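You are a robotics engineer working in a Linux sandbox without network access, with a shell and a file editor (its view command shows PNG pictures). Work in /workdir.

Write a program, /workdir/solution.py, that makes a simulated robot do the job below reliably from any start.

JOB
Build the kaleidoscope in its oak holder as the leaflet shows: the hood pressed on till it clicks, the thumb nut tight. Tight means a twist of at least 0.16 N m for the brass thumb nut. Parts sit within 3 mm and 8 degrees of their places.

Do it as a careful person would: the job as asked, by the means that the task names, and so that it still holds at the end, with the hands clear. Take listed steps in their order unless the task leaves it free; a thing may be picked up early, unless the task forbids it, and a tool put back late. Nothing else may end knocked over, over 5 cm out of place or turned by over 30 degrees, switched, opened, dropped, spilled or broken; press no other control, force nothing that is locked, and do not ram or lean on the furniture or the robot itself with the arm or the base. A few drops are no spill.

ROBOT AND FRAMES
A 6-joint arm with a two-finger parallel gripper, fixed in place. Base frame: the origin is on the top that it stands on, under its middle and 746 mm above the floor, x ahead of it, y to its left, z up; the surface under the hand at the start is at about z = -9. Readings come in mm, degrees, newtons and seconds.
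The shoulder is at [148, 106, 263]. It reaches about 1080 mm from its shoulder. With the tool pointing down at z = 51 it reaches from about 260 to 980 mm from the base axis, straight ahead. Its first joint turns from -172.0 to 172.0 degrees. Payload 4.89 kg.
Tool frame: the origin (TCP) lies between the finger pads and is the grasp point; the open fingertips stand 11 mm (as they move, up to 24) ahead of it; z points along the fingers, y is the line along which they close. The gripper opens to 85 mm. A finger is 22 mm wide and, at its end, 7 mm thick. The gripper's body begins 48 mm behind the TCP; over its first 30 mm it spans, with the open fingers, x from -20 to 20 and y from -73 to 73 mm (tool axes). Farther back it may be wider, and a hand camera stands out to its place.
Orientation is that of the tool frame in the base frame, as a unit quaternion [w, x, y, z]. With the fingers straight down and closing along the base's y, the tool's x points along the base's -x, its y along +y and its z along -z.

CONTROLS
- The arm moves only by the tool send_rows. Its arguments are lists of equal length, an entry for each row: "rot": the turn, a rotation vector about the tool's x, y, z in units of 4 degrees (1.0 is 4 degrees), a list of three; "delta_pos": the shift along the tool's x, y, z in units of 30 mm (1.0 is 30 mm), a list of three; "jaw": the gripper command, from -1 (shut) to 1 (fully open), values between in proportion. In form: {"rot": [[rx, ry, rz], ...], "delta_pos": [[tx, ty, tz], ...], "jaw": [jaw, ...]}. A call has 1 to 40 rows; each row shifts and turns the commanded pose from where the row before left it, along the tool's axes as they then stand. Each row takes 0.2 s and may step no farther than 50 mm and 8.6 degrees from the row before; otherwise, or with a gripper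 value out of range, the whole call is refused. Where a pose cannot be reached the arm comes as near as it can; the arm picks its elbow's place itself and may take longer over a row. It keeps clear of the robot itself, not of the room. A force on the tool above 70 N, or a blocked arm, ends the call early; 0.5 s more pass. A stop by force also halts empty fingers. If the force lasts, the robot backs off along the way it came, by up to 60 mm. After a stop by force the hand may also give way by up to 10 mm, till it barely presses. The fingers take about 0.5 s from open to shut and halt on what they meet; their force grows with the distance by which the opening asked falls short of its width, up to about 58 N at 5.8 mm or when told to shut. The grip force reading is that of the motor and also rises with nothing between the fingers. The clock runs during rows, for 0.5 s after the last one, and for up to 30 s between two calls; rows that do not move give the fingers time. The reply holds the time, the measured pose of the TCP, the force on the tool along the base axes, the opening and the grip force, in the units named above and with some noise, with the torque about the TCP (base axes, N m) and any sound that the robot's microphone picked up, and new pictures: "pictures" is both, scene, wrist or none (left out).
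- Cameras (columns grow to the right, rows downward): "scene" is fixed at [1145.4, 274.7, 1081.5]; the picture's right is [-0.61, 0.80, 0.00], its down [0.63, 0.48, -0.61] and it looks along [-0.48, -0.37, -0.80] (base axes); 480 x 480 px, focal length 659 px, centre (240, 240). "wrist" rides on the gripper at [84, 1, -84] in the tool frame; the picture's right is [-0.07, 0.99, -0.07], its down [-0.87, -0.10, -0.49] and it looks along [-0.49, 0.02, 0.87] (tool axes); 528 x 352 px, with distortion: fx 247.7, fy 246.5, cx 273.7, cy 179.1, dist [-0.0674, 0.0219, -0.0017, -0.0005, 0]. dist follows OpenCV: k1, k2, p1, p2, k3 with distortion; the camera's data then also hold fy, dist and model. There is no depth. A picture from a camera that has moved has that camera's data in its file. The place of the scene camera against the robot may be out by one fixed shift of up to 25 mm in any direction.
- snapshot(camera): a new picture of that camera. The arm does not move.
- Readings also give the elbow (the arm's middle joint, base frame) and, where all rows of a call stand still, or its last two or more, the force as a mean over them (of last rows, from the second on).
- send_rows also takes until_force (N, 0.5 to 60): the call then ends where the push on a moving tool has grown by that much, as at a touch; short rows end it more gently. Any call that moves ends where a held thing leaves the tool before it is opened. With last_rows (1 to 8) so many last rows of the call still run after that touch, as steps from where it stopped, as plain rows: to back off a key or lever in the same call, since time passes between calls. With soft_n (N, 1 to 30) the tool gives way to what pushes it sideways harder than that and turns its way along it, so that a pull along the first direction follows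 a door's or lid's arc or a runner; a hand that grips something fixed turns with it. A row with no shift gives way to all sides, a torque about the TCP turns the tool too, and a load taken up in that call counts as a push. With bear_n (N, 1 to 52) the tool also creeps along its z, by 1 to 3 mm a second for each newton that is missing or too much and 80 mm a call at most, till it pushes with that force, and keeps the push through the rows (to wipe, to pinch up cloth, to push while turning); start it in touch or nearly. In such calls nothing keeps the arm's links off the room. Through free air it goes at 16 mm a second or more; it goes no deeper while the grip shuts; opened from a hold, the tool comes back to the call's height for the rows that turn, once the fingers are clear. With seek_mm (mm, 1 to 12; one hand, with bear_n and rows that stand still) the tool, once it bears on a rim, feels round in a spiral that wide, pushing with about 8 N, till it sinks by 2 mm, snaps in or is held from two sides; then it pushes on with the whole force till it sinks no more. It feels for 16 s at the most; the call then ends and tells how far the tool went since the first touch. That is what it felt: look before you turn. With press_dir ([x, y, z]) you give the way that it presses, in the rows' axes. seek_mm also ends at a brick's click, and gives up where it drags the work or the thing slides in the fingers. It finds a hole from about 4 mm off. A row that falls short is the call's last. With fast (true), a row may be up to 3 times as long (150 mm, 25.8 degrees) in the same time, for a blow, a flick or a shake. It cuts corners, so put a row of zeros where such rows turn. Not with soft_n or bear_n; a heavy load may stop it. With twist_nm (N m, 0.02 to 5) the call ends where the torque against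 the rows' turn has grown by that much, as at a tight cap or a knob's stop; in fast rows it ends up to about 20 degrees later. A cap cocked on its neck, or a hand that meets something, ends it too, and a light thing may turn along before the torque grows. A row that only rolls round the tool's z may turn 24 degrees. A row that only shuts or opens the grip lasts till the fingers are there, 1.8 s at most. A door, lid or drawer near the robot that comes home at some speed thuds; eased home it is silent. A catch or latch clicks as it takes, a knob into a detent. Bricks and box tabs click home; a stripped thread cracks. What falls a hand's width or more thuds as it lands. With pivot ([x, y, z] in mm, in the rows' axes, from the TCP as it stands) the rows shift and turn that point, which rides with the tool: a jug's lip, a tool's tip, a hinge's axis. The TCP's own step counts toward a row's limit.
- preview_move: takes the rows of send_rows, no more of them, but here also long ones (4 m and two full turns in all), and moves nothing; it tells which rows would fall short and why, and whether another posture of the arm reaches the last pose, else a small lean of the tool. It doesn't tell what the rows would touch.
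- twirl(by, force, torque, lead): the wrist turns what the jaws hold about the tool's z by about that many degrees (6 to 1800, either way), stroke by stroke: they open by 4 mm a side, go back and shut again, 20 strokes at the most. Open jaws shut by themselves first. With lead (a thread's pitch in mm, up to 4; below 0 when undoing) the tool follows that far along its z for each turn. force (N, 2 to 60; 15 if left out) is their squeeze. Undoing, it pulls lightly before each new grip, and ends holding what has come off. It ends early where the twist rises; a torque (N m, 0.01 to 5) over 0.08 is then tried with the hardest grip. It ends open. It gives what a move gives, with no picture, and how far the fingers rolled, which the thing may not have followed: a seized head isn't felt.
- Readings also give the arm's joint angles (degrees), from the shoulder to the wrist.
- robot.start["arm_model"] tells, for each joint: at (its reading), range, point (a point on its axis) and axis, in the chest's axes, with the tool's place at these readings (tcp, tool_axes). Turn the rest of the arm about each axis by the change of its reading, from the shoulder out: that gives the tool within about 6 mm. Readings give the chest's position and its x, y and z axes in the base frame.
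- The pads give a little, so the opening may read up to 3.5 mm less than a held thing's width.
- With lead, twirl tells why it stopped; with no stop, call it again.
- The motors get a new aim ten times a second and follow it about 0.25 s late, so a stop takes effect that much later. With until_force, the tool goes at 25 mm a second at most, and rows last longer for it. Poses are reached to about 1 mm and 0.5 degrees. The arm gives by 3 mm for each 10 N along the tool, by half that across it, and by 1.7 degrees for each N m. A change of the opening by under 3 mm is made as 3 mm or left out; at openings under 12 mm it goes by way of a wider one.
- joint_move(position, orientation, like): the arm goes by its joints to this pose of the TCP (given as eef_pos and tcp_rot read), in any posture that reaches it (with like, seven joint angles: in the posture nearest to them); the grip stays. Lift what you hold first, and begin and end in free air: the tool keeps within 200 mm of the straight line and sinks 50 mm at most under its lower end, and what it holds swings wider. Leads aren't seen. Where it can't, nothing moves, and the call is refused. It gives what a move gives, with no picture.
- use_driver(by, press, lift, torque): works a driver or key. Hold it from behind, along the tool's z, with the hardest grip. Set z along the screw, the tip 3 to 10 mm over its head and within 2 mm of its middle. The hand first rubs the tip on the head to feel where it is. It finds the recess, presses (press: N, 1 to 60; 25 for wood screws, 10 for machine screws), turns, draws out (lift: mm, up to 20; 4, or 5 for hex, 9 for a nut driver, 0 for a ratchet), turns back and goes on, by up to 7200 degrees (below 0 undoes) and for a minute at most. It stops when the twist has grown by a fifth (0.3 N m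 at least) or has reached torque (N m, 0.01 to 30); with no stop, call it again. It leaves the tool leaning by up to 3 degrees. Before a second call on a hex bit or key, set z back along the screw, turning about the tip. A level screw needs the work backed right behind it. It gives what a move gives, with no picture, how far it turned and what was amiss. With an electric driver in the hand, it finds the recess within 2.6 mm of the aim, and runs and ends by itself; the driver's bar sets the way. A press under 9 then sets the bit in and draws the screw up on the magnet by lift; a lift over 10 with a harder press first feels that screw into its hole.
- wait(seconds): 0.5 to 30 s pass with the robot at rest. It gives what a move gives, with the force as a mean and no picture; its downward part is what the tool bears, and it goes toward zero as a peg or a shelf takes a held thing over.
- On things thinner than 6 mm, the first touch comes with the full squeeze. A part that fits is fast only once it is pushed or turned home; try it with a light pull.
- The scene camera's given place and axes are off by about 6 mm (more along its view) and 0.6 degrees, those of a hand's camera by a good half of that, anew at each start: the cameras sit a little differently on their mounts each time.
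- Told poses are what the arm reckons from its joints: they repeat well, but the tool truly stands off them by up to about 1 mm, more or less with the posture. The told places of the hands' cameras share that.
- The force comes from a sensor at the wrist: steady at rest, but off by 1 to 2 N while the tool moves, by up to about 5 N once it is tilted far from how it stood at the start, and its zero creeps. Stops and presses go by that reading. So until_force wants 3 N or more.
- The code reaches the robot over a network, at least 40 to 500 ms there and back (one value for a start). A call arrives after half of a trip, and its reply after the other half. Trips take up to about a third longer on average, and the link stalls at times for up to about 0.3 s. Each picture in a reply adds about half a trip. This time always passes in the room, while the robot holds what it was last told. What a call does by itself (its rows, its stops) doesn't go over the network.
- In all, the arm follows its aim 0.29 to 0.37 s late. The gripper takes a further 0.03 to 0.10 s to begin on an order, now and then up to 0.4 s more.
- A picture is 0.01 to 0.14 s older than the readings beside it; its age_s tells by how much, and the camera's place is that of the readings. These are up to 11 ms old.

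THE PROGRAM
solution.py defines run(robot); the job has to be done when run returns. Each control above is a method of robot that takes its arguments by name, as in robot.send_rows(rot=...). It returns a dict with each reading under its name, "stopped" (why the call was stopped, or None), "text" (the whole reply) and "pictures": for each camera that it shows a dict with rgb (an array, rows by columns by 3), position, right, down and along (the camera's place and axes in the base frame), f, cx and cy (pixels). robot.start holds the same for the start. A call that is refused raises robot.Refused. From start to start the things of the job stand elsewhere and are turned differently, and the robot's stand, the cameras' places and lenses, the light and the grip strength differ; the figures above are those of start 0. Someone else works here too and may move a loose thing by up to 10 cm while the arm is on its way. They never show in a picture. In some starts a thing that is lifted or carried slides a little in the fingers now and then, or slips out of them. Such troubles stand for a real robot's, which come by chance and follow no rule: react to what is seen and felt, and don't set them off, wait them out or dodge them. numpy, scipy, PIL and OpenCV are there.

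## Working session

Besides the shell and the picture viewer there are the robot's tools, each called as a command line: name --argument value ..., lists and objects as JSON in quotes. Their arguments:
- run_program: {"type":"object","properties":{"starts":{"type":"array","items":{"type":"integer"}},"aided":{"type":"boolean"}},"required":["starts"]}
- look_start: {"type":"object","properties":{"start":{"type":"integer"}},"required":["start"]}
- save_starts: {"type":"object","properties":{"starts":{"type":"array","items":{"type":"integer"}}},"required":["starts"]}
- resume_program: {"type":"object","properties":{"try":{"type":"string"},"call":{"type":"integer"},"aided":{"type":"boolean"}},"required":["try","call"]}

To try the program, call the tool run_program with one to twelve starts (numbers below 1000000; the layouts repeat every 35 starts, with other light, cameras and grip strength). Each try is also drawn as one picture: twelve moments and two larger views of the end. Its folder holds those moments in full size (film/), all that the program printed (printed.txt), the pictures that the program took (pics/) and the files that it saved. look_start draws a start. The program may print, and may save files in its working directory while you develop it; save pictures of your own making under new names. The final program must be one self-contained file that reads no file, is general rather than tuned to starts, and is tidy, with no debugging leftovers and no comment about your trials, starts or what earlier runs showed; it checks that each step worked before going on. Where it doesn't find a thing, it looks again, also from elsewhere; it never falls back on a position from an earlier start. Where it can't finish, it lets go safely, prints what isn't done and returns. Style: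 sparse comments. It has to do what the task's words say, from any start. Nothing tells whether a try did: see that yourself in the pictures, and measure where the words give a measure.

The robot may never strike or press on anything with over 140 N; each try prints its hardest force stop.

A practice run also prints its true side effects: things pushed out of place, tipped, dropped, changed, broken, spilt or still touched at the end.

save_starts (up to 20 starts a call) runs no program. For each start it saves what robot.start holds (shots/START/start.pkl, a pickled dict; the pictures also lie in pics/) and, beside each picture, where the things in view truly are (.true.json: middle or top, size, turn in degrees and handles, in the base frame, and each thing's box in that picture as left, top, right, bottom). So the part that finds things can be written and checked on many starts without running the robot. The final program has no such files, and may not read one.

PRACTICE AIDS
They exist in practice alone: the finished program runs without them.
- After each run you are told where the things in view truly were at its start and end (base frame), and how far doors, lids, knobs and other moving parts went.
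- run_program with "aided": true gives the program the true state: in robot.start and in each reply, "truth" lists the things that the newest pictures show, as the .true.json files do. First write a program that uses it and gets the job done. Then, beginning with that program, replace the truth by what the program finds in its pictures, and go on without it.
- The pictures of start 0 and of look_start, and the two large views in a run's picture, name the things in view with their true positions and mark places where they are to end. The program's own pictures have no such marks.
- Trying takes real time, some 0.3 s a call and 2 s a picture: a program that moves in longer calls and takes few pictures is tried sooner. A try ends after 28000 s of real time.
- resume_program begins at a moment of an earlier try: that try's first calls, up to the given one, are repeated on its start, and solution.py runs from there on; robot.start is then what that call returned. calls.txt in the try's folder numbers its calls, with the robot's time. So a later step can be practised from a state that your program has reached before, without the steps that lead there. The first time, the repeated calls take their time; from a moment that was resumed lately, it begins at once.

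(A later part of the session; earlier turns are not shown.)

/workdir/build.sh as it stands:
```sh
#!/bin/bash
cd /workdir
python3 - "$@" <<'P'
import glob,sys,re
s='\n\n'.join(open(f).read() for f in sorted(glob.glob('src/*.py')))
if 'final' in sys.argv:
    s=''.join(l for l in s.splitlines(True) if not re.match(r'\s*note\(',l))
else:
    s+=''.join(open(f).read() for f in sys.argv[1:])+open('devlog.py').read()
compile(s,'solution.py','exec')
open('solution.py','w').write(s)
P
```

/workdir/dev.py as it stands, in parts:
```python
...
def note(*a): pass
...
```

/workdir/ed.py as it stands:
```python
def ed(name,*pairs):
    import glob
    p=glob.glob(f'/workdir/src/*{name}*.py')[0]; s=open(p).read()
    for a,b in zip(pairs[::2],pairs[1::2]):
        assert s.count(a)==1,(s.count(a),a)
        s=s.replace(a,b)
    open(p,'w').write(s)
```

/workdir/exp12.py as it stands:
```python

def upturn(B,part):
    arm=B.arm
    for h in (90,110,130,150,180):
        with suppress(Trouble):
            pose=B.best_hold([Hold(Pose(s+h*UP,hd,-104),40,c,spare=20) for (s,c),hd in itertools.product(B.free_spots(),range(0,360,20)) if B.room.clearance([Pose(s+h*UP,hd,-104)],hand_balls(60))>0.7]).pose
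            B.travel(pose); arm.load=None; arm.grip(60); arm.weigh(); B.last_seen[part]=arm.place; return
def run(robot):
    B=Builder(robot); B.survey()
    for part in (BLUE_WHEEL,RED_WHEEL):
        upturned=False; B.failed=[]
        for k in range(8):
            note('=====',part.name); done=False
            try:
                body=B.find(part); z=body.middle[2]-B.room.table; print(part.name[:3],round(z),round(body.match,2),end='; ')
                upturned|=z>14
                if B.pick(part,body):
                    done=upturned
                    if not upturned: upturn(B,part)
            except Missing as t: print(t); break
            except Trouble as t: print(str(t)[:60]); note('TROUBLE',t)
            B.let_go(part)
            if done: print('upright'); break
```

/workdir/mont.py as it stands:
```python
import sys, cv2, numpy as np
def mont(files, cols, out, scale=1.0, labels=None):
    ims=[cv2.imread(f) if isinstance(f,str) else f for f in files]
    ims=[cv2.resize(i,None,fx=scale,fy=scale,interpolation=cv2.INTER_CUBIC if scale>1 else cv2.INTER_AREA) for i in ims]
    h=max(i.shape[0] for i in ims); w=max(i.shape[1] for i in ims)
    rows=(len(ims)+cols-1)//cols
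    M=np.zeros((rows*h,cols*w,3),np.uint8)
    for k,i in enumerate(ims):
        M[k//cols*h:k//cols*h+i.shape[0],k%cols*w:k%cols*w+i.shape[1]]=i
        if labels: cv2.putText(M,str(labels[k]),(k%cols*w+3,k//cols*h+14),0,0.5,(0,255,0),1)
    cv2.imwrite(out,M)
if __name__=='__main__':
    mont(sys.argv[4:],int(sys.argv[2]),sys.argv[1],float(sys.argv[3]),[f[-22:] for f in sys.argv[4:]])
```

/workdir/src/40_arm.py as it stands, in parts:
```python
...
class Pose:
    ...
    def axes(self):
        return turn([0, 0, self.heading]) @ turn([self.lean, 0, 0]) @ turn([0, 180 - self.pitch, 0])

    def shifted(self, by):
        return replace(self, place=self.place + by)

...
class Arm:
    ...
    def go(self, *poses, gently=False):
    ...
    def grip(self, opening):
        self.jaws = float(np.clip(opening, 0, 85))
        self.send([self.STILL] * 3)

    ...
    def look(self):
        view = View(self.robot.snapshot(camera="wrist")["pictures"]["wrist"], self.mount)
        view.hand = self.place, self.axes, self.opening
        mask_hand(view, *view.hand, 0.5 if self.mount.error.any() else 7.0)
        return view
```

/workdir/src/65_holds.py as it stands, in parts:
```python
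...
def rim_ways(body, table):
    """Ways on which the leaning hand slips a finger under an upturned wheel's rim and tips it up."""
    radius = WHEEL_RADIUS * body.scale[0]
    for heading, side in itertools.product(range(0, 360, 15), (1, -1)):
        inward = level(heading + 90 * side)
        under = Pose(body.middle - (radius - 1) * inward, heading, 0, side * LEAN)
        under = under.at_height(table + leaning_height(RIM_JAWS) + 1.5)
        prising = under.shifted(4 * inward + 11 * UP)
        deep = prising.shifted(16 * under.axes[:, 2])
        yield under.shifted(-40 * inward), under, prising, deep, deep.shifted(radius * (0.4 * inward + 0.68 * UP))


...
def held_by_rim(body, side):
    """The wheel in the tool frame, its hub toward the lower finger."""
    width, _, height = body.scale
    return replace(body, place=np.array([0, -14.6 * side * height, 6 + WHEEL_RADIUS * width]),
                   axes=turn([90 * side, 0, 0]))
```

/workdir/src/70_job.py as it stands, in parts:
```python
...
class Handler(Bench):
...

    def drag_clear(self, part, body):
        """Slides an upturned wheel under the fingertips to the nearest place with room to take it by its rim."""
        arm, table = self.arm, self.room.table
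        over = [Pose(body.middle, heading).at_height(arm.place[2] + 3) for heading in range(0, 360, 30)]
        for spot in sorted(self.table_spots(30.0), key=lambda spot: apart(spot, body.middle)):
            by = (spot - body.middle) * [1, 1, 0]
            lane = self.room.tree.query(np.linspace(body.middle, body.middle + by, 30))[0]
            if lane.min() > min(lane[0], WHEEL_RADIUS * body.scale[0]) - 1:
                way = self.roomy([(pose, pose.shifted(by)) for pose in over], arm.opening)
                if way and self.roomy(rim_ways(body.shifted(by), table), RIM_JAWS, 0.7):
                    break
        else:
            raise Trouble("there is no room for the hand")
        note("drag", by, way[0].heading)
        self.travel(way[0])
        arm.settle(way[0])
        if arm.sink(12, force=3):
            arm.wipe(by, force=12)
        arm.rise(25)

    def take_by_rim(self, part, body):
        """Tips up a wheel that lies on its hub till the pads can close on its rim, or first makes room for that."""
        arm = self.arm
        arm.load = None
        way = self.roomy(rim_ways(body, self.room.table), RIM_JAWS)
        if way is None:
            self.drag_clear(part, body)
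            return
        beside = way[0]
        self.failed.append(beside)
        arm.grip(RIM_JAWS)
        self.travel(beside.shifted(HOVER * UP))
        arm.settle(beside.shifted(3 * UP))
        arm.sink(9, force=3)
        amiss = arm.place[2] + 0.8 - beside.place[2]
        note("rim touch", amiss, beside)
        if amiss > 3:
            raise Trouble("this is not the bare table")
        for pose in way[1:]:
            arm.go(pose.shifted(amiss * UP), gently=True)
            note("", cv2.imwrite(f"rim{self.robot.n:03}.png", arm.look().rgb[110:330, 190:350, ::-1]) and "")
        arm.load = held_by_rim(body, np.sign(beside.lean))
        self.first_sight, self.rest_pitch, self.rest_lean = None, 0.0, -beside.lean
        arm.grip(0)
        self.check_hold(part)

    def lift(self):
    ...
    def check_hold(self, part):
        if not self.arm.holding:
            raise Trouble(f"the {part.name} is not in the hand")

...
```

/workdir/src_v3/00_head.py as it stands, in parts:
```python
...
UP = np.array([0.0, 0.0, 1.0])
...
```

```bash
cd /workdir && cat src/80_build.py
```

```text
# ---------------------------------------------------------------- building

TIGHT = 0.22
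SEATED = 2.6


class Builder(Handler):
    def tipped(self, body, by):
        """The body as it stands when the barrel leans so that the axle's tip shifts by this much."""
        foot = self.barrel.world([0, 0, -RIM_HEIGHT])
        lean = turn(np.degrees(np.cross(UP, by)) / (self.tip[2] - foot[2]))
        return replace(body, place=foot + lean @ (body.place - foot), axes=lean @ body.axes)

    def sight(self, body, views, slack=2.0):
        """Fits something on the barrel, which has play in its holder and leans under the wheels' weight."""
        others = [] if body.blocks is AXLE_END else [self.barrel]
        return best(fit(self.tipped(body, out * self.barrel.axes[:, 0]), views, [3, 3, slack, 0, 0, 0, 0, 0],
                        others=others).doubted(0.004 * abs(out)) for out in (0, -6.5, -3, 3, 6.5))

    def lean_to(self, on_axle):
        z = self.barrel.local(on_axle)[2]
        miss = on_axle - self.barrel.world([AXLE_X, 0, z])
        self.barrel = self.tipped(self.barrel, miss * (AXLE_TOP + RIM_HEIGHT) / (z + RIM_HEIGHT))

    @property
    def axle_end(self):
        return replace(self.barrel, blocks=AXLE_END, place=self.tip)

    def follow_lean(self, views):
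        seen = (self.sight(self.seated(self.built[-1]), views) if SLEEVE in self.built
                else self.sight(self.axle_end, views, 0.1))
        note("", (before := self.tip) is None or "")
        if seen.match > 0.3:
            self.lean_to(seen.place)
        end = fit(self.axle_end, views, [1, 1, 0, 0, 0, 0, 0, 0], (2.5, 2))
        note("lean", (self.tip - before)[:2], round(seen.match * 100), (end.place - self.tip)[:2], round(end.match, 2))
        if end.match > 0.45:
            self.lean_to((self.tip + end.place) / 2)
        elif seen.match <= 0.3:
            raise Trouble("the axle is not to be seen")

    def look_down(self, heading, height):
        """Pictures from right over the axle, past whatever is in the hand."""
        views = []
        for side in (35, -35):
            pose = Pose(self.tip, heading).at_height(height)
            self.travel(pose.shifted(pose.axes @ [-58, side, 0]))
            views.append(self.arm.look())
        return views

    def putting(self, top, heading):
        """The pose that holds the part upright with its top at this place."""
        pose = Pose(top, heading, upright_pitch(self.arm.load))
        return self.linkage.unwound(pose.shifted(-pose.axes @ self.arm.load.place))

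    def feed(self, part):
        """Lowers the part onto its seat, feeling for the way in if it meets an edge."""
        arm, tall = self.arm, self.barrel.scale[2]
        heading = self.barrel_heading(face_side(arm.load)) if part.angular else self.axle_heading
        arm.heard = ""
        for n in range(15):
            if n % 3 == 0:
                if not part.angular:
                    self.follow_lean(self.look_down(heading, self.cruise + 22))
                mouth = self.barrel.world([0, 0, PRISM.seat * (part is HOOD)]) if part.angular else self.tip
                seat, entry = self.seated(part).place, mouth + part.height * tall * UP
                self.travel(self.putting(entry + 11 * UP, heading))
                self.follow_slide(part)
            aside = (0.9 if part.angular else 0.4) * np.sqrt(n) * level(137.5 * n)
            pose = self.putting(entry + 3 * UP + aside, heading)
            if abs(pose.pitch) > 8 or abs(arm.load.place[0]) > 7:
                raise Trouble(f"the {part.name} has slid too far")
            arm.settle(pose)
            for _ in range(3):
                arm.sink(arm.held.place[2] - seat[2] + 2)
                note("sunk", part.name, round((arm.held.place[2] - seat[2]) / tall, 1), (arm.held.place - seat)[:2])
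                self.check_hold(part)
                if seat[2] + part.short * tall < arm.held.place[2] < entry[2] - 8:
                    arm.bear(6, seek_mm=2)
                    note("seek", round((arm.held.place[2] - seat[2]) / tall, 1), (arm.held.place - seat)[:2])
                if arm.held.place[2] < seat[2] + part.short * tall:
                    return
                if arm.held.place[2] > entry[2] - 8:
                    break
            note("PECK")
            arm.go(arm.pose.at_height(pose.place[2] + 5))
        raise Trouble(f"the {part.name} does not go on")

    def press_hood(self):
        """Presses with the fingertips on the brass on both sides of the window; tells whether it clicked."""
        arm, hood = self.arm, self.seated(HOOD)
        face = min((1, -1), key=lambda f: abs(self.barrel_heading(f) - arm.pose.heading))
        pose = Pose(hood.place + (tip_depth(32) + 4) * UP, self.barrel_heading(face))
        x, y, _ = pose.axes.T
        pose = pose.shifted(-4.7 * hood.scale[0] * face * y - 2 * np.sign(x @ hood.axes[:, 0]) * x)
        arm.grip(32 * hood.scale[0])
        self.travel(pose.at_height(self.cruise))
        for again in range(3):
            arm.settle(pose)
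            arm.sink(8)
            for force in (12, 26, 40, 52):
                arm.bear(force)
                if self.clicked:
                    break
            if again and not self.clicked:
                arm.sink(4, force=10)
            note("pressed", arm.heard, force, arm.place[2] - tip_depth(32) - hood.place[2])
            arm.rise(28)
            if self.clicked:
                break
        return self.clicked

    @property
    def clicked(self):
        return "snap" in self.arm.heard or "click" in self.arm.heard

    def tighten(self, nut):
        """Gives the nut some turns; tells whether it came tight."""
        arm = self.arm
        pose, width = centred(nut, Pose(nut.place, self.axle_heading))
        pose = pose.shifted((tip_depth(width - 2) - NUT.bite * nut.scale[2]) * UP)
        if arm.load is None:
            arm.grip(width + 16)
            self.travel(pose.shifted(HOVER * UP))
            arm.settle(pose)
        elif np.linalg.norm(pose.place - arm.place) > 1.5 or abs(arm.pose.pitch) > 2:
            note("RECENTRE", pose.place - arm.place)
            self.release()
            arm.settle(pose)
        arm.load = None
        self.last_seen[NUT] = nut.place
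        arm.twirl(by=900, force=20, torque=TIGHT, lead=1.0)
        note("twirl", arm.stopped, (arm.place - pose.place).round(1), self.robot.log[-1][2].get("fingers rolled"))
        tight = "torque" in arm.stopped
        arm.grip(width + 16)
        return tight

    def on_barrel(self, part):
        """The part as it is seen on or over its seat, if it is there."""
        self.arm.grip(85)
        seated, self.overview = self.seated(part), []
        highest = 20 if part.angular else self.tip[2] - seated.foot
        for heading in (self.axle_heading, self.easiest(self.axle_heading + np.array([80, -80]))):
            self.travel(Pose(self.tip, heading).at_height(self.cruise))
            self.overview += [self.arm.look(), *self.look_down(heading, self.cruise)]
            fits = [self.sight(seated.shifted(rise * seated.axes[:, 2]), self.overview)
                    for rise in np.arange(0, highest, 6)]
            body = best(b.doubted(b.place[2] < seated.place[2] - 1.5 * SEATED) for b in fits)
            note("in place", part.name, body.place - seated.place, round(body.match, 2))
            if body.match > 0.55:
                break
        if body.match < 0.45:
            return None
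        if not part.angular:
            self.lean_to(body.place)
        return body

    def move_aside(self, part):
        """Takes the part away from where the wheels will hang over it."""
        self.failed, overhang = [], WHEEL_RADIUS * self.barrel.scale[0]
        for _ in range(4):
            if part not in self.loose or apart(self.loose[part].middle, self.tip) > overhang + 50:
                return
            with suppress(Trouble):
                self.pick(part, self.find(part))
            self.let_go(part)
            self.find(part)

    def add(self, part):
        """Puts the part on and fastens it; after any mishap it goes on from what it sees."""
        body, proofs = None, {HOOD: 1, NUT: 2}.get(part, 0)
        self.failed = []
        for _ in range(20):
            note("=====", part.name)
            gap = np.inf if body is None else body.place[2] - self.seated(part).place[2]
            if proofs <= 0 and gap < SEATED:
                self.built.append(part)
                self.map_barrel()
                return
            try:
                if part is HOOD and gap < 2 * SEATED:
                    proofs -= self.press_hood()
                elif part is NUT and gap < NUT.short:
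                    proofs -= self.tighten(body)
                elif self.pick(part, body or self.find(part)):
                    self.feed(part)
                    if part is NUT:
                        self.tighten(self.arm.held)
                    else:
                        self.last_seen[part] = self.arm.place
                        self.release()
                        self.arm.go(self.arm.pose.at_height(self.cruise))
            except Missing:
                if self.on_barrel(part) is None:
                    raise
            except Trouble as trouble:
                print(f"With the {part.name}: {trouble}.")
                note("TROUBLE", trouble, self.arm.place)
            self.let_go(part)
            body = self.on_barrel(part) if apart(self.arm.place, self.tip) < 90 else None
        raise Trouble(f"the {part.name} could not be fitted")


def run(robot):
    builder = Builder(robot)
    try:
        builder.survey()
        for step, part in enumerate(ORDER):
            if part is BLUE_WHEEL:
                for later in ORDER[step + 1:]:
                    builder.move_aside(later)
            builder.add(part)
        print("The kaleidoscope is built.")
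    except Trouble as trouble:
        print(f"Stopped: {trouble}. Not done:", ", ".join(p.name for p in ORDER if p not in builder.built))
    with suppress(Trouble):
        builder.arm.go(builder.arm.pose.at_height(LOOKOUT), gently=True)
```

```bash
cd /workdir && ./build.sh exp12.py && cat devlog.py | head -60
```

```text
class Logged:
    def __init__(s, robot):
        s._r=robot; s.start=robot.start; s.Refused=robot.Refused; s.log=[('start',{},robot.start)]; s.f=open('trace.txt','w'); s.n=0; s.out=open('log.pkl','wb')
    def __getattr__(s, name):
        def call(**kw):
            r=getattr(s._r,name)(**kw); __import__('pickle').dump(s.log.pop(),s.out); s.log.append((name,kw,r)); s.n+=1
            o={k:v for k,v in kw.items() if k not in('rot','delta_pos','jaw')}
            x={k:v for k,v in r.items() if k not in ('stopped','text','pictures','truth','time_s','eef_pos','tcp_rot','ft_force','wrist_torque','opening','grasp_force','joint angles','elbow','chest position','chest axes') and not k.startswith(('joints allow','stop','mean f'))}
            print(s.n,name[:6],len(kw.get('jaw',[])),o or '',r.get('time_s'),r.get('eef_pos'),'F',r.get('ft_force'),'T',r.get('wrist_torque'),'o',r.get('opening'),r.get('grasp_force'),(r.get('stopped') or '')[:70],x or '',file=s.f,flush=True)
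            return r
        return call
    def note(s,*a):
        print('#',*a,file=s.f,flush=True)
_run=run
def run(robot):
    import pickle,builtins
    np.set_printoptions(precision=2,suppress=True,linewidth=170)
    L=Logged(robot); globals()['note']=L.note
    if robot.start.get('time_s',1)>0 or 'arm_model' not in robot.start:
        L.start={**robot.wait(seconds=0.5),'pictures':robot.snapshot(camera='wrist')['pictures'],'arm_model':{'at': [-56.64, -7.12, 0.0, 116.97, 109.83, 90.0, -56.65], 'range': [[-170.0, 170.0], [-95.0, 112.0], [0.0, 0.0], [2.0, 164.0], [-66.0, 273.0], [-170.0, 170.0], [-175.0, 175.0]], 'point': [[60.0, 0.0, 0.0], [175.3, 75.9, 0.0], [175.3, 75.9, 0.0], [36.9, 47.8, 421.8], [239.6, -260.1, 288.6], [345.7, -190.3, 288.6], [400.7, -273.8, 188.6]], 'axis': [[0.0, 0.0, 1.0], [0.8353, 0.5498, 0.0], [0.0, 0.0, 0.0], [0.8353, 0.5498, 0.0], [-0.8353, -0.5498, 0.0], [-0.5498, 0.8353, 0.0004], [-0.0001, 0.0003, -1.0]], 'slides': [False, False, False, False, False, False, False], 'tcp': [400.6, -273.7, 46.5], 'tool_axes': [[-1.0, -0.0001, 0.0001], [-0.0001, 1.0, 0.0003], [-0.0001, 0.0003, -1.0]]}}; L.log[0]=('start',{},L.start)
    try: _run(L)
    finally: pickle.dump(L.log[-1],L.out); L.out.close(); import resource,time; L.note('RSS',resource.getrusage(resource.RUSAGE_SELF).ru_maxrss//1024,'cpu',round(time.process_time()))
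```

run_program --starts '[254,107,251]' --aided true

```text
start 254: the program ran to its end; ended at 1184 s after 550 calls; force stops 0; side effects: none; picture: runs/054_start254/film.png
truly, at the start (base frame, mm): mirror prism middle [628.0, -241.0, 55.0], turned -62.0 degrees; long brass sleeve middle [566.0, -205.0, 9.0], turned -55.0 degrees; blue glass wheel middle [508.0, -147.0, 2.0], turned 47.0 degrees; black spacer middle [772.0, -437.0, -1.0], turned 59.0 degrees; red glass wheel middle [519.0, -409.0, 2.0], turned -93.0 degrees; brass end hood middle [841.0, -170.0, 5.0], turned 158.0 degrees; brass thumb nut middle [818.0, -416.0, 1.0], turned -163.0 degrees; orange glass petal middle [409.0, -203.0, 4.0], turned -177.0 degrees; teal glass lozenge middle [304.0, -244.0, 5.0], turned 142.0 degrees; purple glass petal middle [416.0, -311.0, 4.0], turned -147.0 degrees; pink glass lozenge middle [298.0, -340.0, 5.0], turned 139.0 degrees; kaleidoscope barrel middle [683.0, -350.0, 92.0], turned 174.0 degrees; pink glass lozenge middle [422.0, -410.0, 5.0], turned 125.0 degrees
truly, at the end (base frame, mm): mirror prism middle [628.0, -241.0, 55.0], turned -62.0 degrees; long brass sleeve middle [568.0, -206.0, 9.0], turned -53.0 degrees; blue glass wheel middle [364.0, -269.0, 4.0], turned 167.0 degrees; black spacer middle [772.0, -437.0, -1.0], turned 59.0 degrees; red glass wheel middle [520.0, -300.0, 2.0], turned -9.0 degrees; brass end hood middle [841.0, -170.0, 5.0], turned 158.0 degrees; brass thumb nut middle [818.0, -416.0, 1.0], turned -163.0 degrees; kaleidoscope barrel middle [683.0, -350.0, 92.0], turned 174.0 degrees; purple glass petal middle [409.0, -320.0, 4.0], turned -153.0 degrees; pink glass lozenge middle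 [422.0, -410.0, 5.0], turned 125.0 degrees; orange glass petal middle [415.0, -195.0, 4.0], turned -172.0 degrees; teal glass lozenge middle [304.0, -244.0, 5.0], turned 142.0 degrees; pink glass lozenge middle [298.0, -340.0, 5.0], turned 139.0 degrees; yellow glass petal middle [333.0, -458.0, 4.0], turned 177.0 degrees; kaleidoscope leaflet middle [652.0, -635.0, 120.0], turned 174.0 degrees; rose frame middle [134.0, -334.0, 5.0], turned 164.0 degrees
blu 8 0.99; blu 13 0.74; the blue wheel is not there
blu 12 0.55; the blue wheel is not there
blu 16 0.72; there is no room for the hand
blu 16 0.72; there is no room for the hand
blu 14 0.75; there is no room for the hand
blu 14 0.77; the blue wheel is no longer there
blu 13 0.77; there is no room for the hand
red 7 0.94; red 16 0.83; the red wheel is not in the hand
red 16 0.8; While letting go of the red wheel: stopped in row 4: the held thing left the tool; the commanded pose is now the measured one.
red 15 0.84; red 7 0.85; upright

start 107: the program ran to its end; ended at 828 s after 404 calls; force stops 0; side effects: none; picture: runs/054_start107/film.png
truly, at the start (base frame, mm): mirror prism middle [832.0, -239.0, 63.0], turned 58.0 degrees; long brass sleeve middle [601.0, -318.0, 8.0], turned -104.0 degrees; blue glass wheel middle [452.0, -161.0, 1.0], turned -113.0 degrees; black spacer middle [776.0, -288.0, -3.0], turned 49.0 degrees; red glass wheel middle [491.0, -347.0, 1.0], turned 115.0 degrees; brass end hood middle [598.0, -90.0, 3.0], turned -7.0 degrees; brass thumb nut middle [771.0, -387.0, 0.0], turned 144.0 degrees; kaleidoscope barrel middle [584.0, -252.0, 107.0], turned -178.0 degrees; kaleidoscope leaflet middle [593.0, -529.0, 132.0], turned -178.0 degrees; copper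 patina bottle middle [732.0, -167.0, 67.0], turned -163.0 degrees; pink glass lozenge middle [276.0, -403.0, 2.0], turned 139.0 degrees; purple glass petal middle [255.0, -314.0, 2.0], turned -125.0 degrees; orange glass petal middle [276.0, -215.0, 2.0], turned -128.0 degrees
truly, at the end (base frame, mm): mirror prism middle [832.0, -239.0, 63.0], turned 58.0 degrees; long brass sleeve middle [601.0, -318.0, 8.0], turned -104.0 degrees; blue glass wheel middle [480.0, -133.0, 1.0], turned 166.0 degrees; black spacer middle [776.0, -288.0, -3.0], turned 49.0 degrees; red glass wheel middle [420.0, -279.0, 1.0], turned 41.0 degrees; brass end hood middle [610.0, -85.0, 3.0], turned -10.0 degrees; brass thumb nut middle [771.0, -387.0, 0.0], turned 144.0 degrees; kaleidoscope barrel middle [584.0, -252.0, 107.0], turned -178.0 degrees; orange glass petal middle [276.0, -215.0, 2.0], turned -128.0 degrees; purple glass petal middle [255.0, -314.0, 2.0], turned -125.0 degrees; pink glass lozenge middle [276.0, -403.0, 2.0], turned 139.0 degrees; kaleidoscope leaflet middle [593.0, -529.0, 132.0], turned -178.0 degrees; pink glass lozenge middle [169.0, -288.0, 2.0], turned 138.0 degrees; yellow glass petal middle [180.0, -397.0, 2.0], turned -175.0 degrees; teal glass lozenge middle [173.0, -146.0, 2.0], turned -150.0 degrees; copper patina bottle middle [732.0, -167.0, 67.0], turned -163.0 degrees
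blu 9 0.89; blu 20 0.78; the blue wheel is not in the hand
blu 19 0.8; blu 9 0.92; upright
red 8 0.88; red 20 0.77; While letting go of the red wheel: this is not the bare table.
red 8 0.95; upright

start 251: the program ran to its end; ended at 1140 s after 534 calls; force stops 0; side effects: none; picture: runs/054_start251/film.png
truly, at the start (base frame, mm): mirror prism middle [826.0, 10.0, 77.0], turned 64.0 degrees; long brass sleeve middle [688.0, 347.0, 17.0], turned 70.0 degrees; blue glass wheel middle [596.0, -104.0, 9.0], turned 95.0 degrees; black spacer middle [623.0, 127.0, 5.0], turned -5.0 degrees; red glass wheel middle [498.0, 55.0, 9.0], turned 95.0 degrees; brass end hood middle [862.0, 213.0, 12.0], turned 78.0 degrees; brass thumb nut middle [936.0, 274.0, 8.0], turned 47.0 degrees; kaleidoscope barrel middle [730.0, 146.0, 124.0], turned -142.0 degrees; orange glass petal middle [405.0, 30.0, 10.0], turned -166.0 degrees; purple glass petal middle [465.0, -74.0, 10.0], turned -142.0 degrees; teal glass lozenge middle [366.0, -49.0, 10.0], turned -127.0 degrees; pink glass lozenge middle [441.0, -131.0, 10.0], turned -113.0 degrees; pink glass lozenge middle [518.0, -144.0, 10.0], turned -155.0 degrees; yellow glass petal middle [525.0, -218.0, 10.0], turned -115.0 degrees
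truly, at the end (base frame, mm): mirror prism middle [826.0, 10.0, 77.0], turned 64.0 degrees; long brass sleeve middle [688.0, 347.0, 17.0], turned 70.0 degrees; blue glass wheel middle [620.0, 280.0, 9.0], turned 99.0 degrees; black spacer middle [623.0, 127.0, 5.0], turned -5.0 degrees; red glass wheel middle [540.0, 61.0, 9.0], turned 2.0 degrees; brass end hood middle [862.0, 213.0, 12.0], turned 78.0 degrees; brass thumb nut middle [936.0, 274.0, 8.0], turned 47.0 degrees; kaleidoscope barrel middle [730.0, 146.0, 124.0], turned -142.0 degrees; orange glass petal middle [405.0, 30.0, 10.0], turned -166.0 degrees; purple glass petal middle [465.0, -74.0, 10.0], turned -142.0 degrees; teal glass lozenge middle [366.0, -49.0, 10.0], turned -127.0 degrees; pink glass lozenge middle [518.0, -144.0, 10.0], turned -155.0 degrees; pink glass lozenge middle [441.0, -131.0, 10.0], turned -113.0 degrees; yellow glass petal middle [525.0, -218.0, 10.0], turned -115.0 degrees; kaleidoscope leaflet middle [923.0, -100.0, 153.0], turned -140.0 degrees
blu 11 0.93; While letting go of the blue wheel: the arm fell short.
While letting go of the blue wheel: the arm fell short.
While letting go of the blue wheel: the arm fell short.
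While letting go of the blue wheel: the arm fell short.
While letting go of the blue wheel: the arm fell short.
While letting go of the blue wheel: the arm fell short.
While letting go of the blue wheel: the arm fell short.
blu 22 0.78; the blue wheel is not in the hand
blu 21 0.82; blu 10 0.96; upright
red 10 0.89; red 22 0.81; the red wheel is not in the hand
red 21 0.82; the red wheel is not in the hand
red 21 0.82; red 10 0.9; upright
```

```bash
cd /workdir; grep -n '^#' runs/054_start251/trace.txt | grep -Ev 'doubt|route|weight' | cut -c1-170 | tail -n +8 | head -120
```

```text
58:# spot sleeve (array([689.65, 347.26,  17.54]), 0.96, array([0., 0., 1.]))
60:# spot blue wheel (array([ 596.42, -104.45,    9.82]), 0.97, array([0., 0., 1.]))
62:# spot spacer (array([623.72, 127.22,   4.71]), 0.9, array([0., 0., 1.]))
64:# spot red wheel (array([498.76,  55.15,   9.17]), 0.87, array([0., 0., 1.]))
66:# spot thumb nut (array([936.86, 274.46,  10.49]), 0.88, array([0., 0., 1.]))
67:# table -0.43343775384352057 [-0.38  0.26  0.07 -1.36 -0.31 -2.02  0.07]
68:# ===== blue wheel
83:# spot blue wheel (array([ 596.66, -104.41,   10.37]), 0.93, array([0., 0., 1.]))
84:# pose 1.0 (array([ 597., -104.,   30.]), -30, 0, None, np.float64(0.0))
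92:# close 2 [-0.48 -0.05  0.27] [0. 0. 1.] 0 0.86
93:# pose 1.25 (array([ 596., -104.,   30.]), -30, 0, None, np.float64(0.0))
101:# last [ 0.19 -0.18  0.  ] 0.89 [-0.18  0.06 -0.04]
104:# in hand [-0.27  0.08  0.11] -0.18 0.91
108:# pose -inf None
109:# pose -inf None
110:# pose 1.75 (array([620., 260., 130.]), 80, -104, None, np.float64(-0.85))
118:# TROUBLE in let_go the arm fell short [619.5 259.7 214.6]
122:# TROUBLE in let_go the arm fell short [619.5 259.7 214.6]
126:# TROUBLE in let_go the arm fell short [619.5 259.7 214.6]
130:# TROUBLE in let_go the arm fell short [619.5 259.7 214.6]
134:# TROUBLE in let_go the arm fell short [619.5 259.7 214.6]
138:# TROUBLE in let_go the arm fell short [619.5 259.7 214.6]
142:# TROUBLE in let_go the arm fell short [619.5 259.7 214.6]
143:# ===== blue wheel
160:# spot blue wheel (array([642.76, 302.46,  21.46]), np.float64(0.78), array([0., 0., 1.]))
161:# pose 1.0 (array([643., 302.,  41.]), 15, 0, None, np.float64(0.0))
169:# close 2 [-0.88 -0.53  2.72] [0. 0. 1.] 0 0.61
170:# pose 1.25 (array([642., 302.,  44.]), 15, 0, None, np.float64(0.0))
178:# last [0.38 0.11 0.  ] 0.61 [ 0.22 -0.32 -0.18]
188:# rim touch -0.48630628919111984 Pose(place=array([596.09, 381.24,  33.29]), heading=np.float64(29.999999999999993), pitch=0, lean=-50.0)
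191:#  
194:#  
197:#  
200:#  
202:# TROUBLE the blue wheel is not in the hand
205:# ===== blue wheel
220:# spot blue wheel (array([663.85, 270.15,  22.16]), np.float64(0.76), array([0., 0., 1.]))
234:# spot blue wheel (array([663.51, 270.26,  21.1 ]), np.float64(0.82), array([0., 0., 1.]))
235:# pose 1.0 (array([664., 270.,  41.]), 15, 0, None, np.float64(0.0))
243:# close 2 [-0.35 -0.14  3.38] [0. 0. 1.] 0 0.53
244:# pose 1.25 (array([663., 270.,  44.]), 15, 0, None, np.float64(0.0))
252:# last [-0.09 -0.07  0.  ] 0.54 [ 0.63 -0.02  0.02]
262:# rim touch -0.5863062891911213 Pose(place=array([639.46, 358.6 ,  33.29]), heading=np.float64(14.999999999999996), pitch=0, lean=-50.0)
265:#  
268:#  
271:#  
274:#  
279:# pose 1.73 (array([570., 289.,  73.]), -100, 0, None, np.float64(-0.85))
287:# set down 0.8386781284632132
291:# ===== blue wheel
306:# spot blue wheel (array([625.9 , 284.12,  10.1 ]), np.float64(0.96), array([0., 0., 1.]))
307:# pose 1.0 (array([626., 284.,  30.]), 15, 0, None, np.float64(0.0))
315:# close 2 [-0.39 -0.17  0.42] [0. 0. 1.] 0 0.88
316:# pose 1.25 (array([626., 284.,  30.]), 15, 0, None, np.float64(0.0))
324:# last [0.2 0.1 0. ] 0.86 [-0.21  0.35 -0.22]
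327:# in hand [ 0.16  0.04 -0.09] 0.09 0.87
335:# in hand [ 0.04 -0.24 -0.04] -0.06 0.87
336:# pose 2.11 (array([620., 280.,  30.]), 20, 0, None, np.float64(-0.87))
340:# in hand [ 0.    0.38 -0.14] -0.05 0.9
346:# set down -0.2695876189480675
350:# ===== red wheel
365:# spot red wheel (array([499.63,  55.34,   9.66]), 0.89, array([0., 0., 1.]))
366:# pose 1.0 (array([500.,  55.,  29.]), -15, 0, None, np.float64(0.0))
374:# close 2 [-0.43 -0.27  0.79] [0. 0. 1.] 0 0.76
375:# pose 1.25 (array([499.,  55.,  30.]), -15, 0, None, np.float64(0.0))
383:# last [ 0.01 -0.09  0.  ] 0.82 [-0.19  0.02 -0.46]
386:# in hand [-0.22  0.26 -0.14] 0.33 0.89
390:# pose -inf None
391:# pose -inf None
392:# pose 1.65 (array([540., 140., 130.]), 80, -104, None, np.float64(-0.73))
398:# ===== red wheel
413:# spot red wheel (array([507.62, 191.04,  21.78]), np.float64(0.77), array([0., 0., 1.]))
427:# spot red wheel (array([507.73, 190.9 ,  21.24]), np.float64(0.81), array([0., 0., 1.]))
428:# pose 0.99 (array([508., 191.,  41.]), 0, 0, None, np.float64(0.0))
436:# close 2 [-0.43 -0.25  2.69] [0. 0. 1.] 0 0.62
437:# pose 1.24 (array([507., 191.,  44.]), 0, 0, None, np.float64(0.0))
445:# last [-0.17  0.06  0.  ] 0.61 [ 0.4   0.25 -0.53]
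455:# rim touch -0.9863062891911198 Pose(place=array([483.59, 279.12,  33.29]), heading=np.float64(15.0), pitch=0, lean=-50.0)
458:#  
461:#  
464:#  
467:#  
469:# TROUBLE the red wheel is not in the hand
472:# ===== red wheel
487:# spot red wheel (array([520.83, 155.73,  21.27]), np.float64(0.76), array([0., 0., 1.]))
501:# spot red wheel (array([520.72, 155.91,  20.91]), np.float64(0.82), array([0., 0., 1.]))
502:# pose 1.0 (array([521., 156.,  41.]), 0, 0, None, np.float64(0.0))
510:# close 2 [-0.49 -0.17  3.05] [0. 0. 1.] 0 0.62
511:# pose 1.25 (array([520., 156.,  44.]), 0, 0, None, np.float64(0.0))
519:# last [ 0.15 -0.09  0.  ] 0.58 [-0.42 -0.14  0.15]
529:# rim touch -0.5863062891911213 Pose(place=array([496.52, 244.21,  33.29]), heading=np.float64(14.999999999999998), pitch=0, lean=-50.0)
532:#  
535:#  
538:#  
541:#  
543:# TROUBLE the red wheel is not in the hand
546:# ===== red wheel
561:# spot red wheel (array([530.59, 117.23,  21.65]), np.float64(0.76), array([0., 0., 1.]))
575:# spot red wheel (array([530.43, 117.51,  21.17]), np.float64(0.82), array([0., 0., 1.]))
576:# pose 1.0 (array([530., 118.,  41.]), 0, 0, None, np.float64(0.0))
584:# close 2 [-0.35 -0.3   3.06] [0. 0. 1.] 0 0.56
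585:# pose 1.25 (array([530., 117.,  44.]), 0, 0, None, np.float64(0.0))
593:# last [0.21 0.12 0.  ] 0.56 [ 0.02  0.09 -0.02]
603:# rim touch -0.5863062891911213 Pose(place=array([484.28, 196.53,  33.29]), heading=np.float64(30.000000000000004), pitch=0, lean=-50.0)
606:#  
609:#  
612:#  
615:#  
620:# pose 1.87 (array([584.,  35.,  73.]), 60, 0, None, np.float64(-0.94))
628:# set down -15.324933763992194
632:# ===== red wheel
647:# spot red wheel (array([512.02,  76.79,   9.77]), np.float64(0.9), array([0., 0., 1.]))
648:# pose 0.99 (array([512.,  77.,  30.]), 0, 0, None, np.float64(0.0))
656:# close 2 [-0.2  -0.14  0.69] [0. 0. 1.] 0 0.78
657:# pose 1.24 (array([512.,  77.,  30.]), 0, 0, None, np.float64(0.0))
665:# last [ 0.12 -0.19  0.  ] 0.85 [ 0.17 -0.25 -0.35]
668:# in hand [ 0.37  0.18 -0.43] -0.06 0.87
676:# in hand [-0.12 -0.08 -0.16] -0.07 0.86
677:# pose 2.13 (array([540.,  60.,  30.]), 0, 0, None, np.float64(-0.89))
681:# in hand [-0.1   0.22 -0.19] 0.02 0.88
```

```bash
cd /workdir && ls runs/054_start251/rim* | head -40; python3 mont.py /tmp/m.png 8 1 $(ls runs/054_start251/rim*.png | head -24)
```

```text
runs/054_start251/rim142.png
runs/054_start251/rim144.png
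runs/054_start251/rim146.png
runs/054_start251/rim148.png
runs/054_start251/rim201.png
runs/054_start251/rim203.png
runs/054_start251/rim205.png
runs/054_start251/rim207.png
runs/054_start251/rim351.png
runs/054_start251/rim353.png
runs/054_start251/rim355.png
runs/054_start251/rim357.png
runs/054_start251/rim410.png
runs/054_start251/rim412.png
runs/054_start251/rim414.png
runs/054_start251/rim416.png
runs/054_start251/rim469.png
runs/054_start251/rim471.png
runs/054_start251/rim473.png
runs/054_start251/rim475.png
```

View /tmp/m.png

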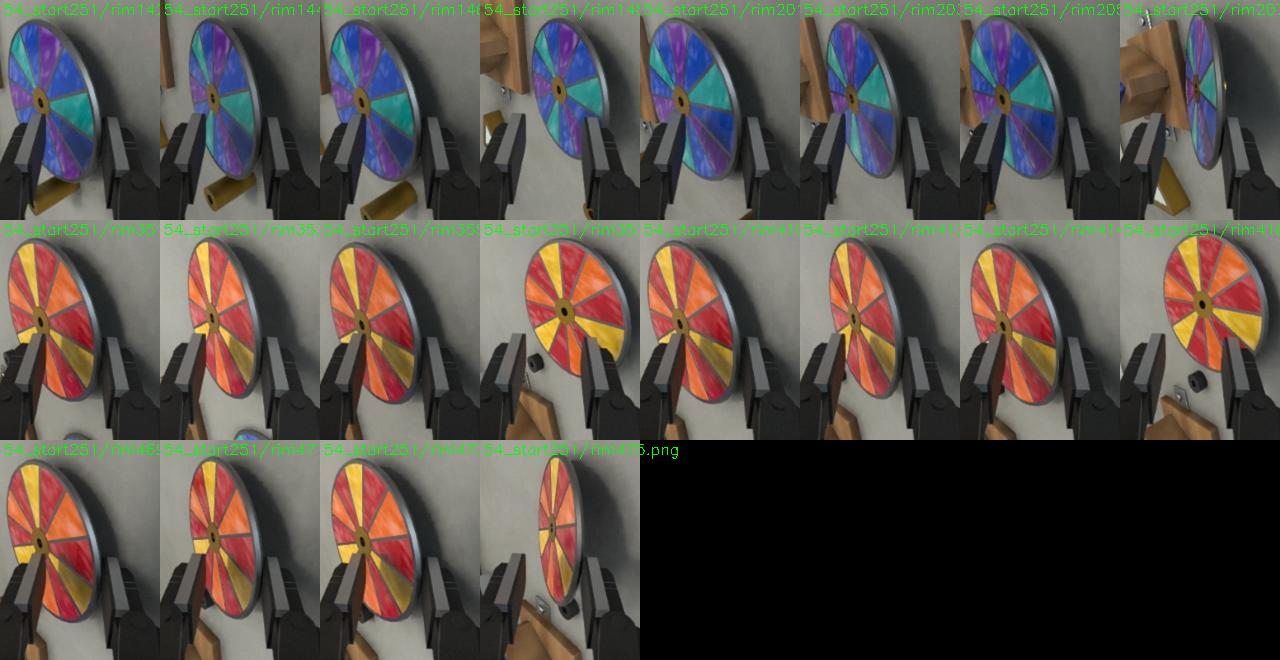

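```bash
cd /workdir && python3 - <<'P'
from ed import ed
ed('holds','''        prising = under.shifted(4 * inward + 11 * UP)
        deep = prising.shifted(16 * under.axes[:, 2])
        yield under.shifted(-40 * inward), under, prising, deep, deep.shifted(radius * (0.4 * inward + 0.68 * UP))
''','''        pinching = under.shifted(8 * inward + 6 * UP)
        yield under.shifted(-40 * inward), under, pinching, pinching.shifted(radius * (0.4 * inward + 0.7 * UP))
''','''slips a finger under an upturned wheel's rim and tips it up.''','''slips a finger under an upturned wheel's rim, pinches it and raises it.''')
ed('job','''        for pose in way[1:]:
            arm.go(pose.shifted(amiss * UP), gently=True)
            note("", cv2.imwrite(f"rim{self.robot.n:03}.png", arm.look().rgb[110:330, 190:350, ::-1]) and "")
        arm.load = held_by_rim(body, np.sign(beside.lean))
        self.first_sight, self.rest_pitch, self.rest_lean = None, 0.0, -beside.lean
        arm.grip(0)
        self.check_hold(part)
''','''        arm.go(under.shifted(amiss * UP), pinching.shifted(amiss * UP), gently=True)
        note("", cv2.imwrite(f"rim{self.robot.n:03}.png", arm.look().rgb[110:330, 190:350, ::-1]) and "")
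        arm.load = held_by_rim(body, np.sign(beside.lean))
        self.first_sight, self.rest_pitch, self.rest_lean = None, 0.0, -beside.lean
        arm.grip(0)
        note("", cv2.imwrite(f"rim{self.robot.n:03}.png", arm.look().rgb[110:330, 190:350, ::-1]) and "")
        arm.go(raised.shifted(amiss * UP), gently=True)
        note("", cv2.imwrite(f"rim{self.robot.n:03}.png", arm.look().rgb[110:330, 190:350, ::-1]) and "")
        self.check_hold(part)
''','''        beside = way[0]
        self.failed.append(beside)''','''        beside, under, pinching, raised = way
        self.failed.append(beside)''','def drag_clear(self, part, body)','def drag_clear(self, body)','self.drag_clear(part, body)','self.drag_clear(body)')
P
./build.sh exp12.py
```

```text
(no output)
```

run_program --starts '[254,107,251,260]' --aided true

```text
start 254: the program ran to its end; ended at 693 s after 317 calls; force stops 0; side effects: none; picture: runs/055_start254/film.png
truly, at the start (base frame, mm): mirror prism middle [628.0, -241.0, 55.0], turned -62.0 degrees; long brass sleeve middle [566.0, -205.0, 9.0], turned -55.0 degrees; blue glass wheel middle [508.0, -147.0, 2.0], turned 47.0 degrees; black spacer middle [772.0, -437.0, -1.0], turned 59.0 degrees; red glass wheel middle [519.0, -409.0, 2.0], turned -93.0 degrees; brass end hood middle [841.0, -170.0, 5.0], turned 158.0 degrees; brass thumb nut middle [818.0, -416.0, 1.0], turned -163.0 degrees; orange glass petal middle [409.0, -203.0, 4.0], turned -177.0 degrees; teal glass lozenge middle [304.0, -244.0, 5.0], turned 142.0 degrees; purple glass petal middle [416.0, -311.0, 4.0], turned -147.0 degrees; pink glass lozenge middle [298.0, -340.0, 5.0], turned 139.0 degrees; kaleidoscope barrel middle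 [683.0, -350.0, 92.0], turned 174.0 degrees; pink glass lozenge middle [422.0, -410.0, 5.0], turned 125.0 degrees
truly, at the end (base frame, mm): mirror prism middle [628.0, -241.0, 55.0], turned -62.0 degrees; long brass sleeve middle [601.0, -222.0, 2.0], turned 12.0 degrees; blue glass wheel middle [720.0, -180.0, 2.0], turned 145.0 degrees; black spacer middle [772.0, -437.0, -1.0], turned 59.0 degrees; red glass wheel middle [520.0, -279.0, 2.0], turned -146.0 degrees; brass end hood middle [841.0, -170.0, 5.0], turned 158.0 degrees; brass thumb nut middle [818.0, -416.0, 1.0], turned -163.0 degrees; kaleidoscope barrel middle [683.0, -350.0, 92.0], turned 174.0 degrees; purple glass petal middle [416.0, -311.0, 4.0], turned -147.0 degrees; orange glass petal middle [409.0, -203.0, 4.0], turned -177.0 degrees; pink glass lozenge middle [422.0, -410.0, 5.0], turned 125.0 degrees; teal glass lozenge middle [304.0, -244.0, 5.0], turned 142.0 degrees; pink glass lozenge middle [298.0, -340.0, 5.0], turned 139.0 degrees; yellow glass petal middle [333.0, -458.0, 4.0], turned 177.0 degrees; kaleidoscope leaflet middle [652.0, -635.0, 120.0], turned 174.0 degrees; rose frame middle [134.0, -334.0, 5.0], turned 164.0 degrees
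blu 8 0.99; blu 16 0.89; blu 8 0.98; upright
red 7 0.94; red 16 0.82; red 7 0.92; upright

start 107: the program ran to its end; ended at 773 s after 374 calls; force stops 0; side effects: none; picture: runs/055_start107/film.png
truly, at the start (base frame, mm): mirror prism middle [832.0, -239.0, 63.0], turned 58.0 degrees; long brass sleeve middle [601.0, -318.0, 8.0], turned -104.0 degrees; blue glass wheel middle [452.0, -161.0, 1.0], turned -113.0 degrees; black spacer middle [776.0, -288.0, -3.0], turned 49.0 degrees; red glass wheel middle [491.0, -347.0, 1.0], turned 115.0 degrees; brass end hood middle [598.0, -90.0, 3.0], turned -7.0 degrees; brass thumb nut middle [771.0, -387.0, 0.0], turned 144.0 degrees; kaleidoscope barrel middle [584.0, -252.0, 107.0], turned -178.0 degrees; kaleidoscope leaflet middle [593.0, -529.0, 132.0], turned -178.0 degrees; copper patina bottle middle [732.0, -167.0, 67.0], turned -163.0 degrees; pink glass lozenge middle [276.0, -403.0, 2.0], turned 139.0 degrees; purple glass petal middle [255.0, -314.0, 2.0], turned -125.0 degrees; orange glass petal middle [276.0, -215.0, 2.0], turned -128.0 degrees
truly, at the end (base frame, mm): mirror prism middle [832.0, -239.0, 63.0], turned 58.0 degrees; long brass sleeve middle [601.0, -318.0, 8.0], turned -104.0 degrees; blue glass wheel middle [464.0, -176.0, 1.0], turned -139.0 degrees; black spacer middle [776.0, -288.0, -3.0], turned 49.0 degrees; red glass wheel middle [420.0, -280.0, 1.0], turned -139.0 degrees; brass end hood middle [598.0, -90.0, 3.0], turned -7.0 degrees; brass thumb nut middle [771.0, -387.0, 0.0], turned 144.0 degrees; kaleidoscope barrel middle [584.0, -252.0, 107.0], turned -178.0 degrees; orange glass petal middle [276.0, -215.0, 2.0], turned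 -128.0 degrees; purple glass petal middle [255.0, -314.0, 2.0], turned -125.0 degrees; pink glass lozenge middle [276.0, -403.0, 2.0], turned 139.0 degrees; kaleidoscope leaflet middle [593.0, -529.0, 132.0], turned -178.0 degrees; pink glass lozenge middle [169.0, -288.0, 2.0], turned 138.0 degrees; yellow glass petal middle [180.0, -397.0, 2.0], turned -175.0 degrees; teal glass lozenge middle [173.0, -146.0, 2.0], turned -150.0 degrees; copper patina bottle middle [732.0, -167.0, 67.0], turned -163.0 degrees
blu 9 0.89; blu 20 0.81; blu 10 0.93; upright
red 8 0.9; red 24 0.74; While letting go of the red wheel: stopped in row 4: the force on the tool changed by as much as was asked; the commanded pose now lies on the row's line, as far along as the tool got.
red 11 0.82; red 8 0.87; upright

start 251: the program ran to its end; ended at 985 s after 459 calls; force stops 0; side effects: none; picture: runs/055_start251/film.png
truly, at the start (base frame, mm): mirror prism middle [826.0, 10.0, 77.0], turned 64.0 degrees; long brass sleeve middle [688.0, 347.0, 17.0], turned 70.0 degrees; blue glass wheel middle [596.0, -104.0, 9.0], turned 95.0 degrees; black spacer middle [623.0, 127.0, 5.0], turned -5.0 degrees; red glass wheel middle [498.0, 55.0, 9.0], turned 95.0 degrees; brass end hood middle [862.0, 213.0, 12.0], turned 78.0 degrees; brass thumb nut middle [936.0, 274.0, 8.0], turned 47.0 degrees; kaleidoscope barrel middle [730.0, 146.0, 124.0], turned -142.0 degrees; orange glass petal middle [405.0, 30.0, 10.0], turned -166.0 degrees; purple glass petal middle [465.0, -74.0, 10.0], turned -142.0 degrees; teal glass lozenge middle [366.0, -49.0, 10.0], turned -127.0 degrees; pink glass lozenge middle [441.0, -131.0, 10.0], turned -113.0 degrees; pink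 glass lozenge middle [518.0, -144.0, 10.0], turned -155.0 degrees; yellow glass petal middle [525.0, -218.0, 10.0], turned -115.0 degrees
truly, at the end (base frame, mm): mirror prism middle [826.0, 10.0, 77.0], turned 64.0 degrees; long brass sleeve middle [693.0, 353.0, 17.0], turned 62.0 degrees; blue glass wheel middle [619.0, 280.0, 9.0], turned 163.0 degrees; black spacer middle [623.0, 127.0, 5.0], turned -5.0 degrees; red glass wheel middle [539.0, 60.0, 9.0], turned -107.0 degrees; brass end hood middle [862.0, 213.0, 12.0], turned 78.0 degrees; brass thumb nut middle [936.0, 274.0, 8.0], turned 47.0 degrees; kaleidoscope barrel middle [730.0, 146.0, 124.0], turned -142.0 degrees; orange glass petal middle [405.0, 30.0, 10.0], turned -166.0 degrees; purple glass petal middle [465.0, -74.0, 10.0], turned -142.0 degrees; pink glass lozenge middle [518.0, -144.0, 10.0], turned -155.0 degrees; teal glass lozenge middle [366.0, -49.0, 10.0], turned -127.0 degrees; pink glass lozenge middle [441.0, -131.0, 10.0], turned -113.0 degrees; yellow glass petal middle [525.0, -218.0, 10.0], turned -115.0 degrees; kaleidoscope leaflet middle [923.0, -100.0, 153.0], turned -140.0 degrees
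blu 11 0.93; While letting go of the blue wheel: the arm fell short.
While letting go of the blue wheel: the arm fell short.
While letting go of the blue wheel: the arm fell short.
While letting go of the blue wheel: the arm fell short.
While letting go of the blue wheel: the arm fell short.
While letting go of the blue wheel: the arm fell short.
While letting go of the blue wheel: the arm fell short.
blu 22 0.82; While letting go of the blue wheel: stopped in row 6: the held thing left the tool; the commanded pose is now the measured one.
blu 22 0.81; blu 10 0.95; upright
red 10 0.9; red 10 0.9; red 22 0.81; red 10 0.92; upright

start 260: the program ran to its end; ended at 1341 s after 513 calls; force stops 0; side effects: none; picture: runs/055_start260/film.png
truly, at the start (base frame, mm): mirror prism middle [386.0, -767.0, 63.0], turned -17.0 degrees; long brass sleeve middle [267.0, -792.0, 9.0], turned -85.0 degrees; blue glass wheel middle [229.0, -433.0, 2.0], turned 61.0 degrees; black spacer middle [488.0, -486.0, -2.0], turned -52.0 degrees; red glass wheel middle [80.0, -603.0, 2.0], turned -42.0 degrees; brass end hood middle [450.0, -611.0, 4.0], turned -77.0 degrees; brass thumb nut middle [516.0, -700.0, 1.0], turned -77.0 degrees; kaleidoscope leaflet middle [65.0, -884.0, 122.0], turned 141.0 degrees; pink glass lozenge middle [-2.0, -559.0, 4.0], turned -172.0 degrees; purple glass petal middle [30.0, -476.0, 5.0], turned 99.0 degrees; yellow glass petal middle [-114.0, -440.0, 5.0], turned 132.0 degrees
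truly, at the end (base frame, mm): mirror prism middle [386.0, -767.0, 63.0], turned -17.0 degrees; long brass sleeve middle [267.0, -792.0, 9.0], turned -85.0 degrees; blue glass wheel middle [380.0, -480.0, 2.0], turned 38.0 degrees; black spacer middle [488.0, -486.0, -2.0], turned -52.0 degrees; red glass wheel middle [140.0, -680.0, 2.0], turned -5.0 degrees; brass end hood middle [457.0, -619.0, 4.0], turned -80.0 degrees; brass thumb nut middle [516.0, -700.0, 1.0], turned -77.0 degrees; kaleidoscope barrel middle [300.0, -654.0, 105.0], turned 141.0 degrees; kaleidoscope leaflet middle [65.0, -884.0, 122.0], turned 141.0 degrees; pink glass lozenge middle [-2.0, -559.0, 4.0], turned -172.0 degrees; purple glass petal middle [30.0, -476.0, 5.0], turned 99.0 degrees; yellow glass petal middle [-114.0, -440.0, 5.0], turned 132.0 degrees; orange glass petal middle [132.0, -326.0, 5.0], turned 109.0 degrees; pink glass lozenge middle [-64.0, -373.0, 4.0], turned 178.0 degrees; teal glass lozenge middle [-4.0, -331.0, 4.0], turned 162.0 degrees
blu 9 0.95; blu 10 0.96; blu 9 0.94; blu 19 0.84; blu 14 0.83; blu 10 0.96; upright
red 9 0.93; red 19 0.8; red 9 0.94; upright
```

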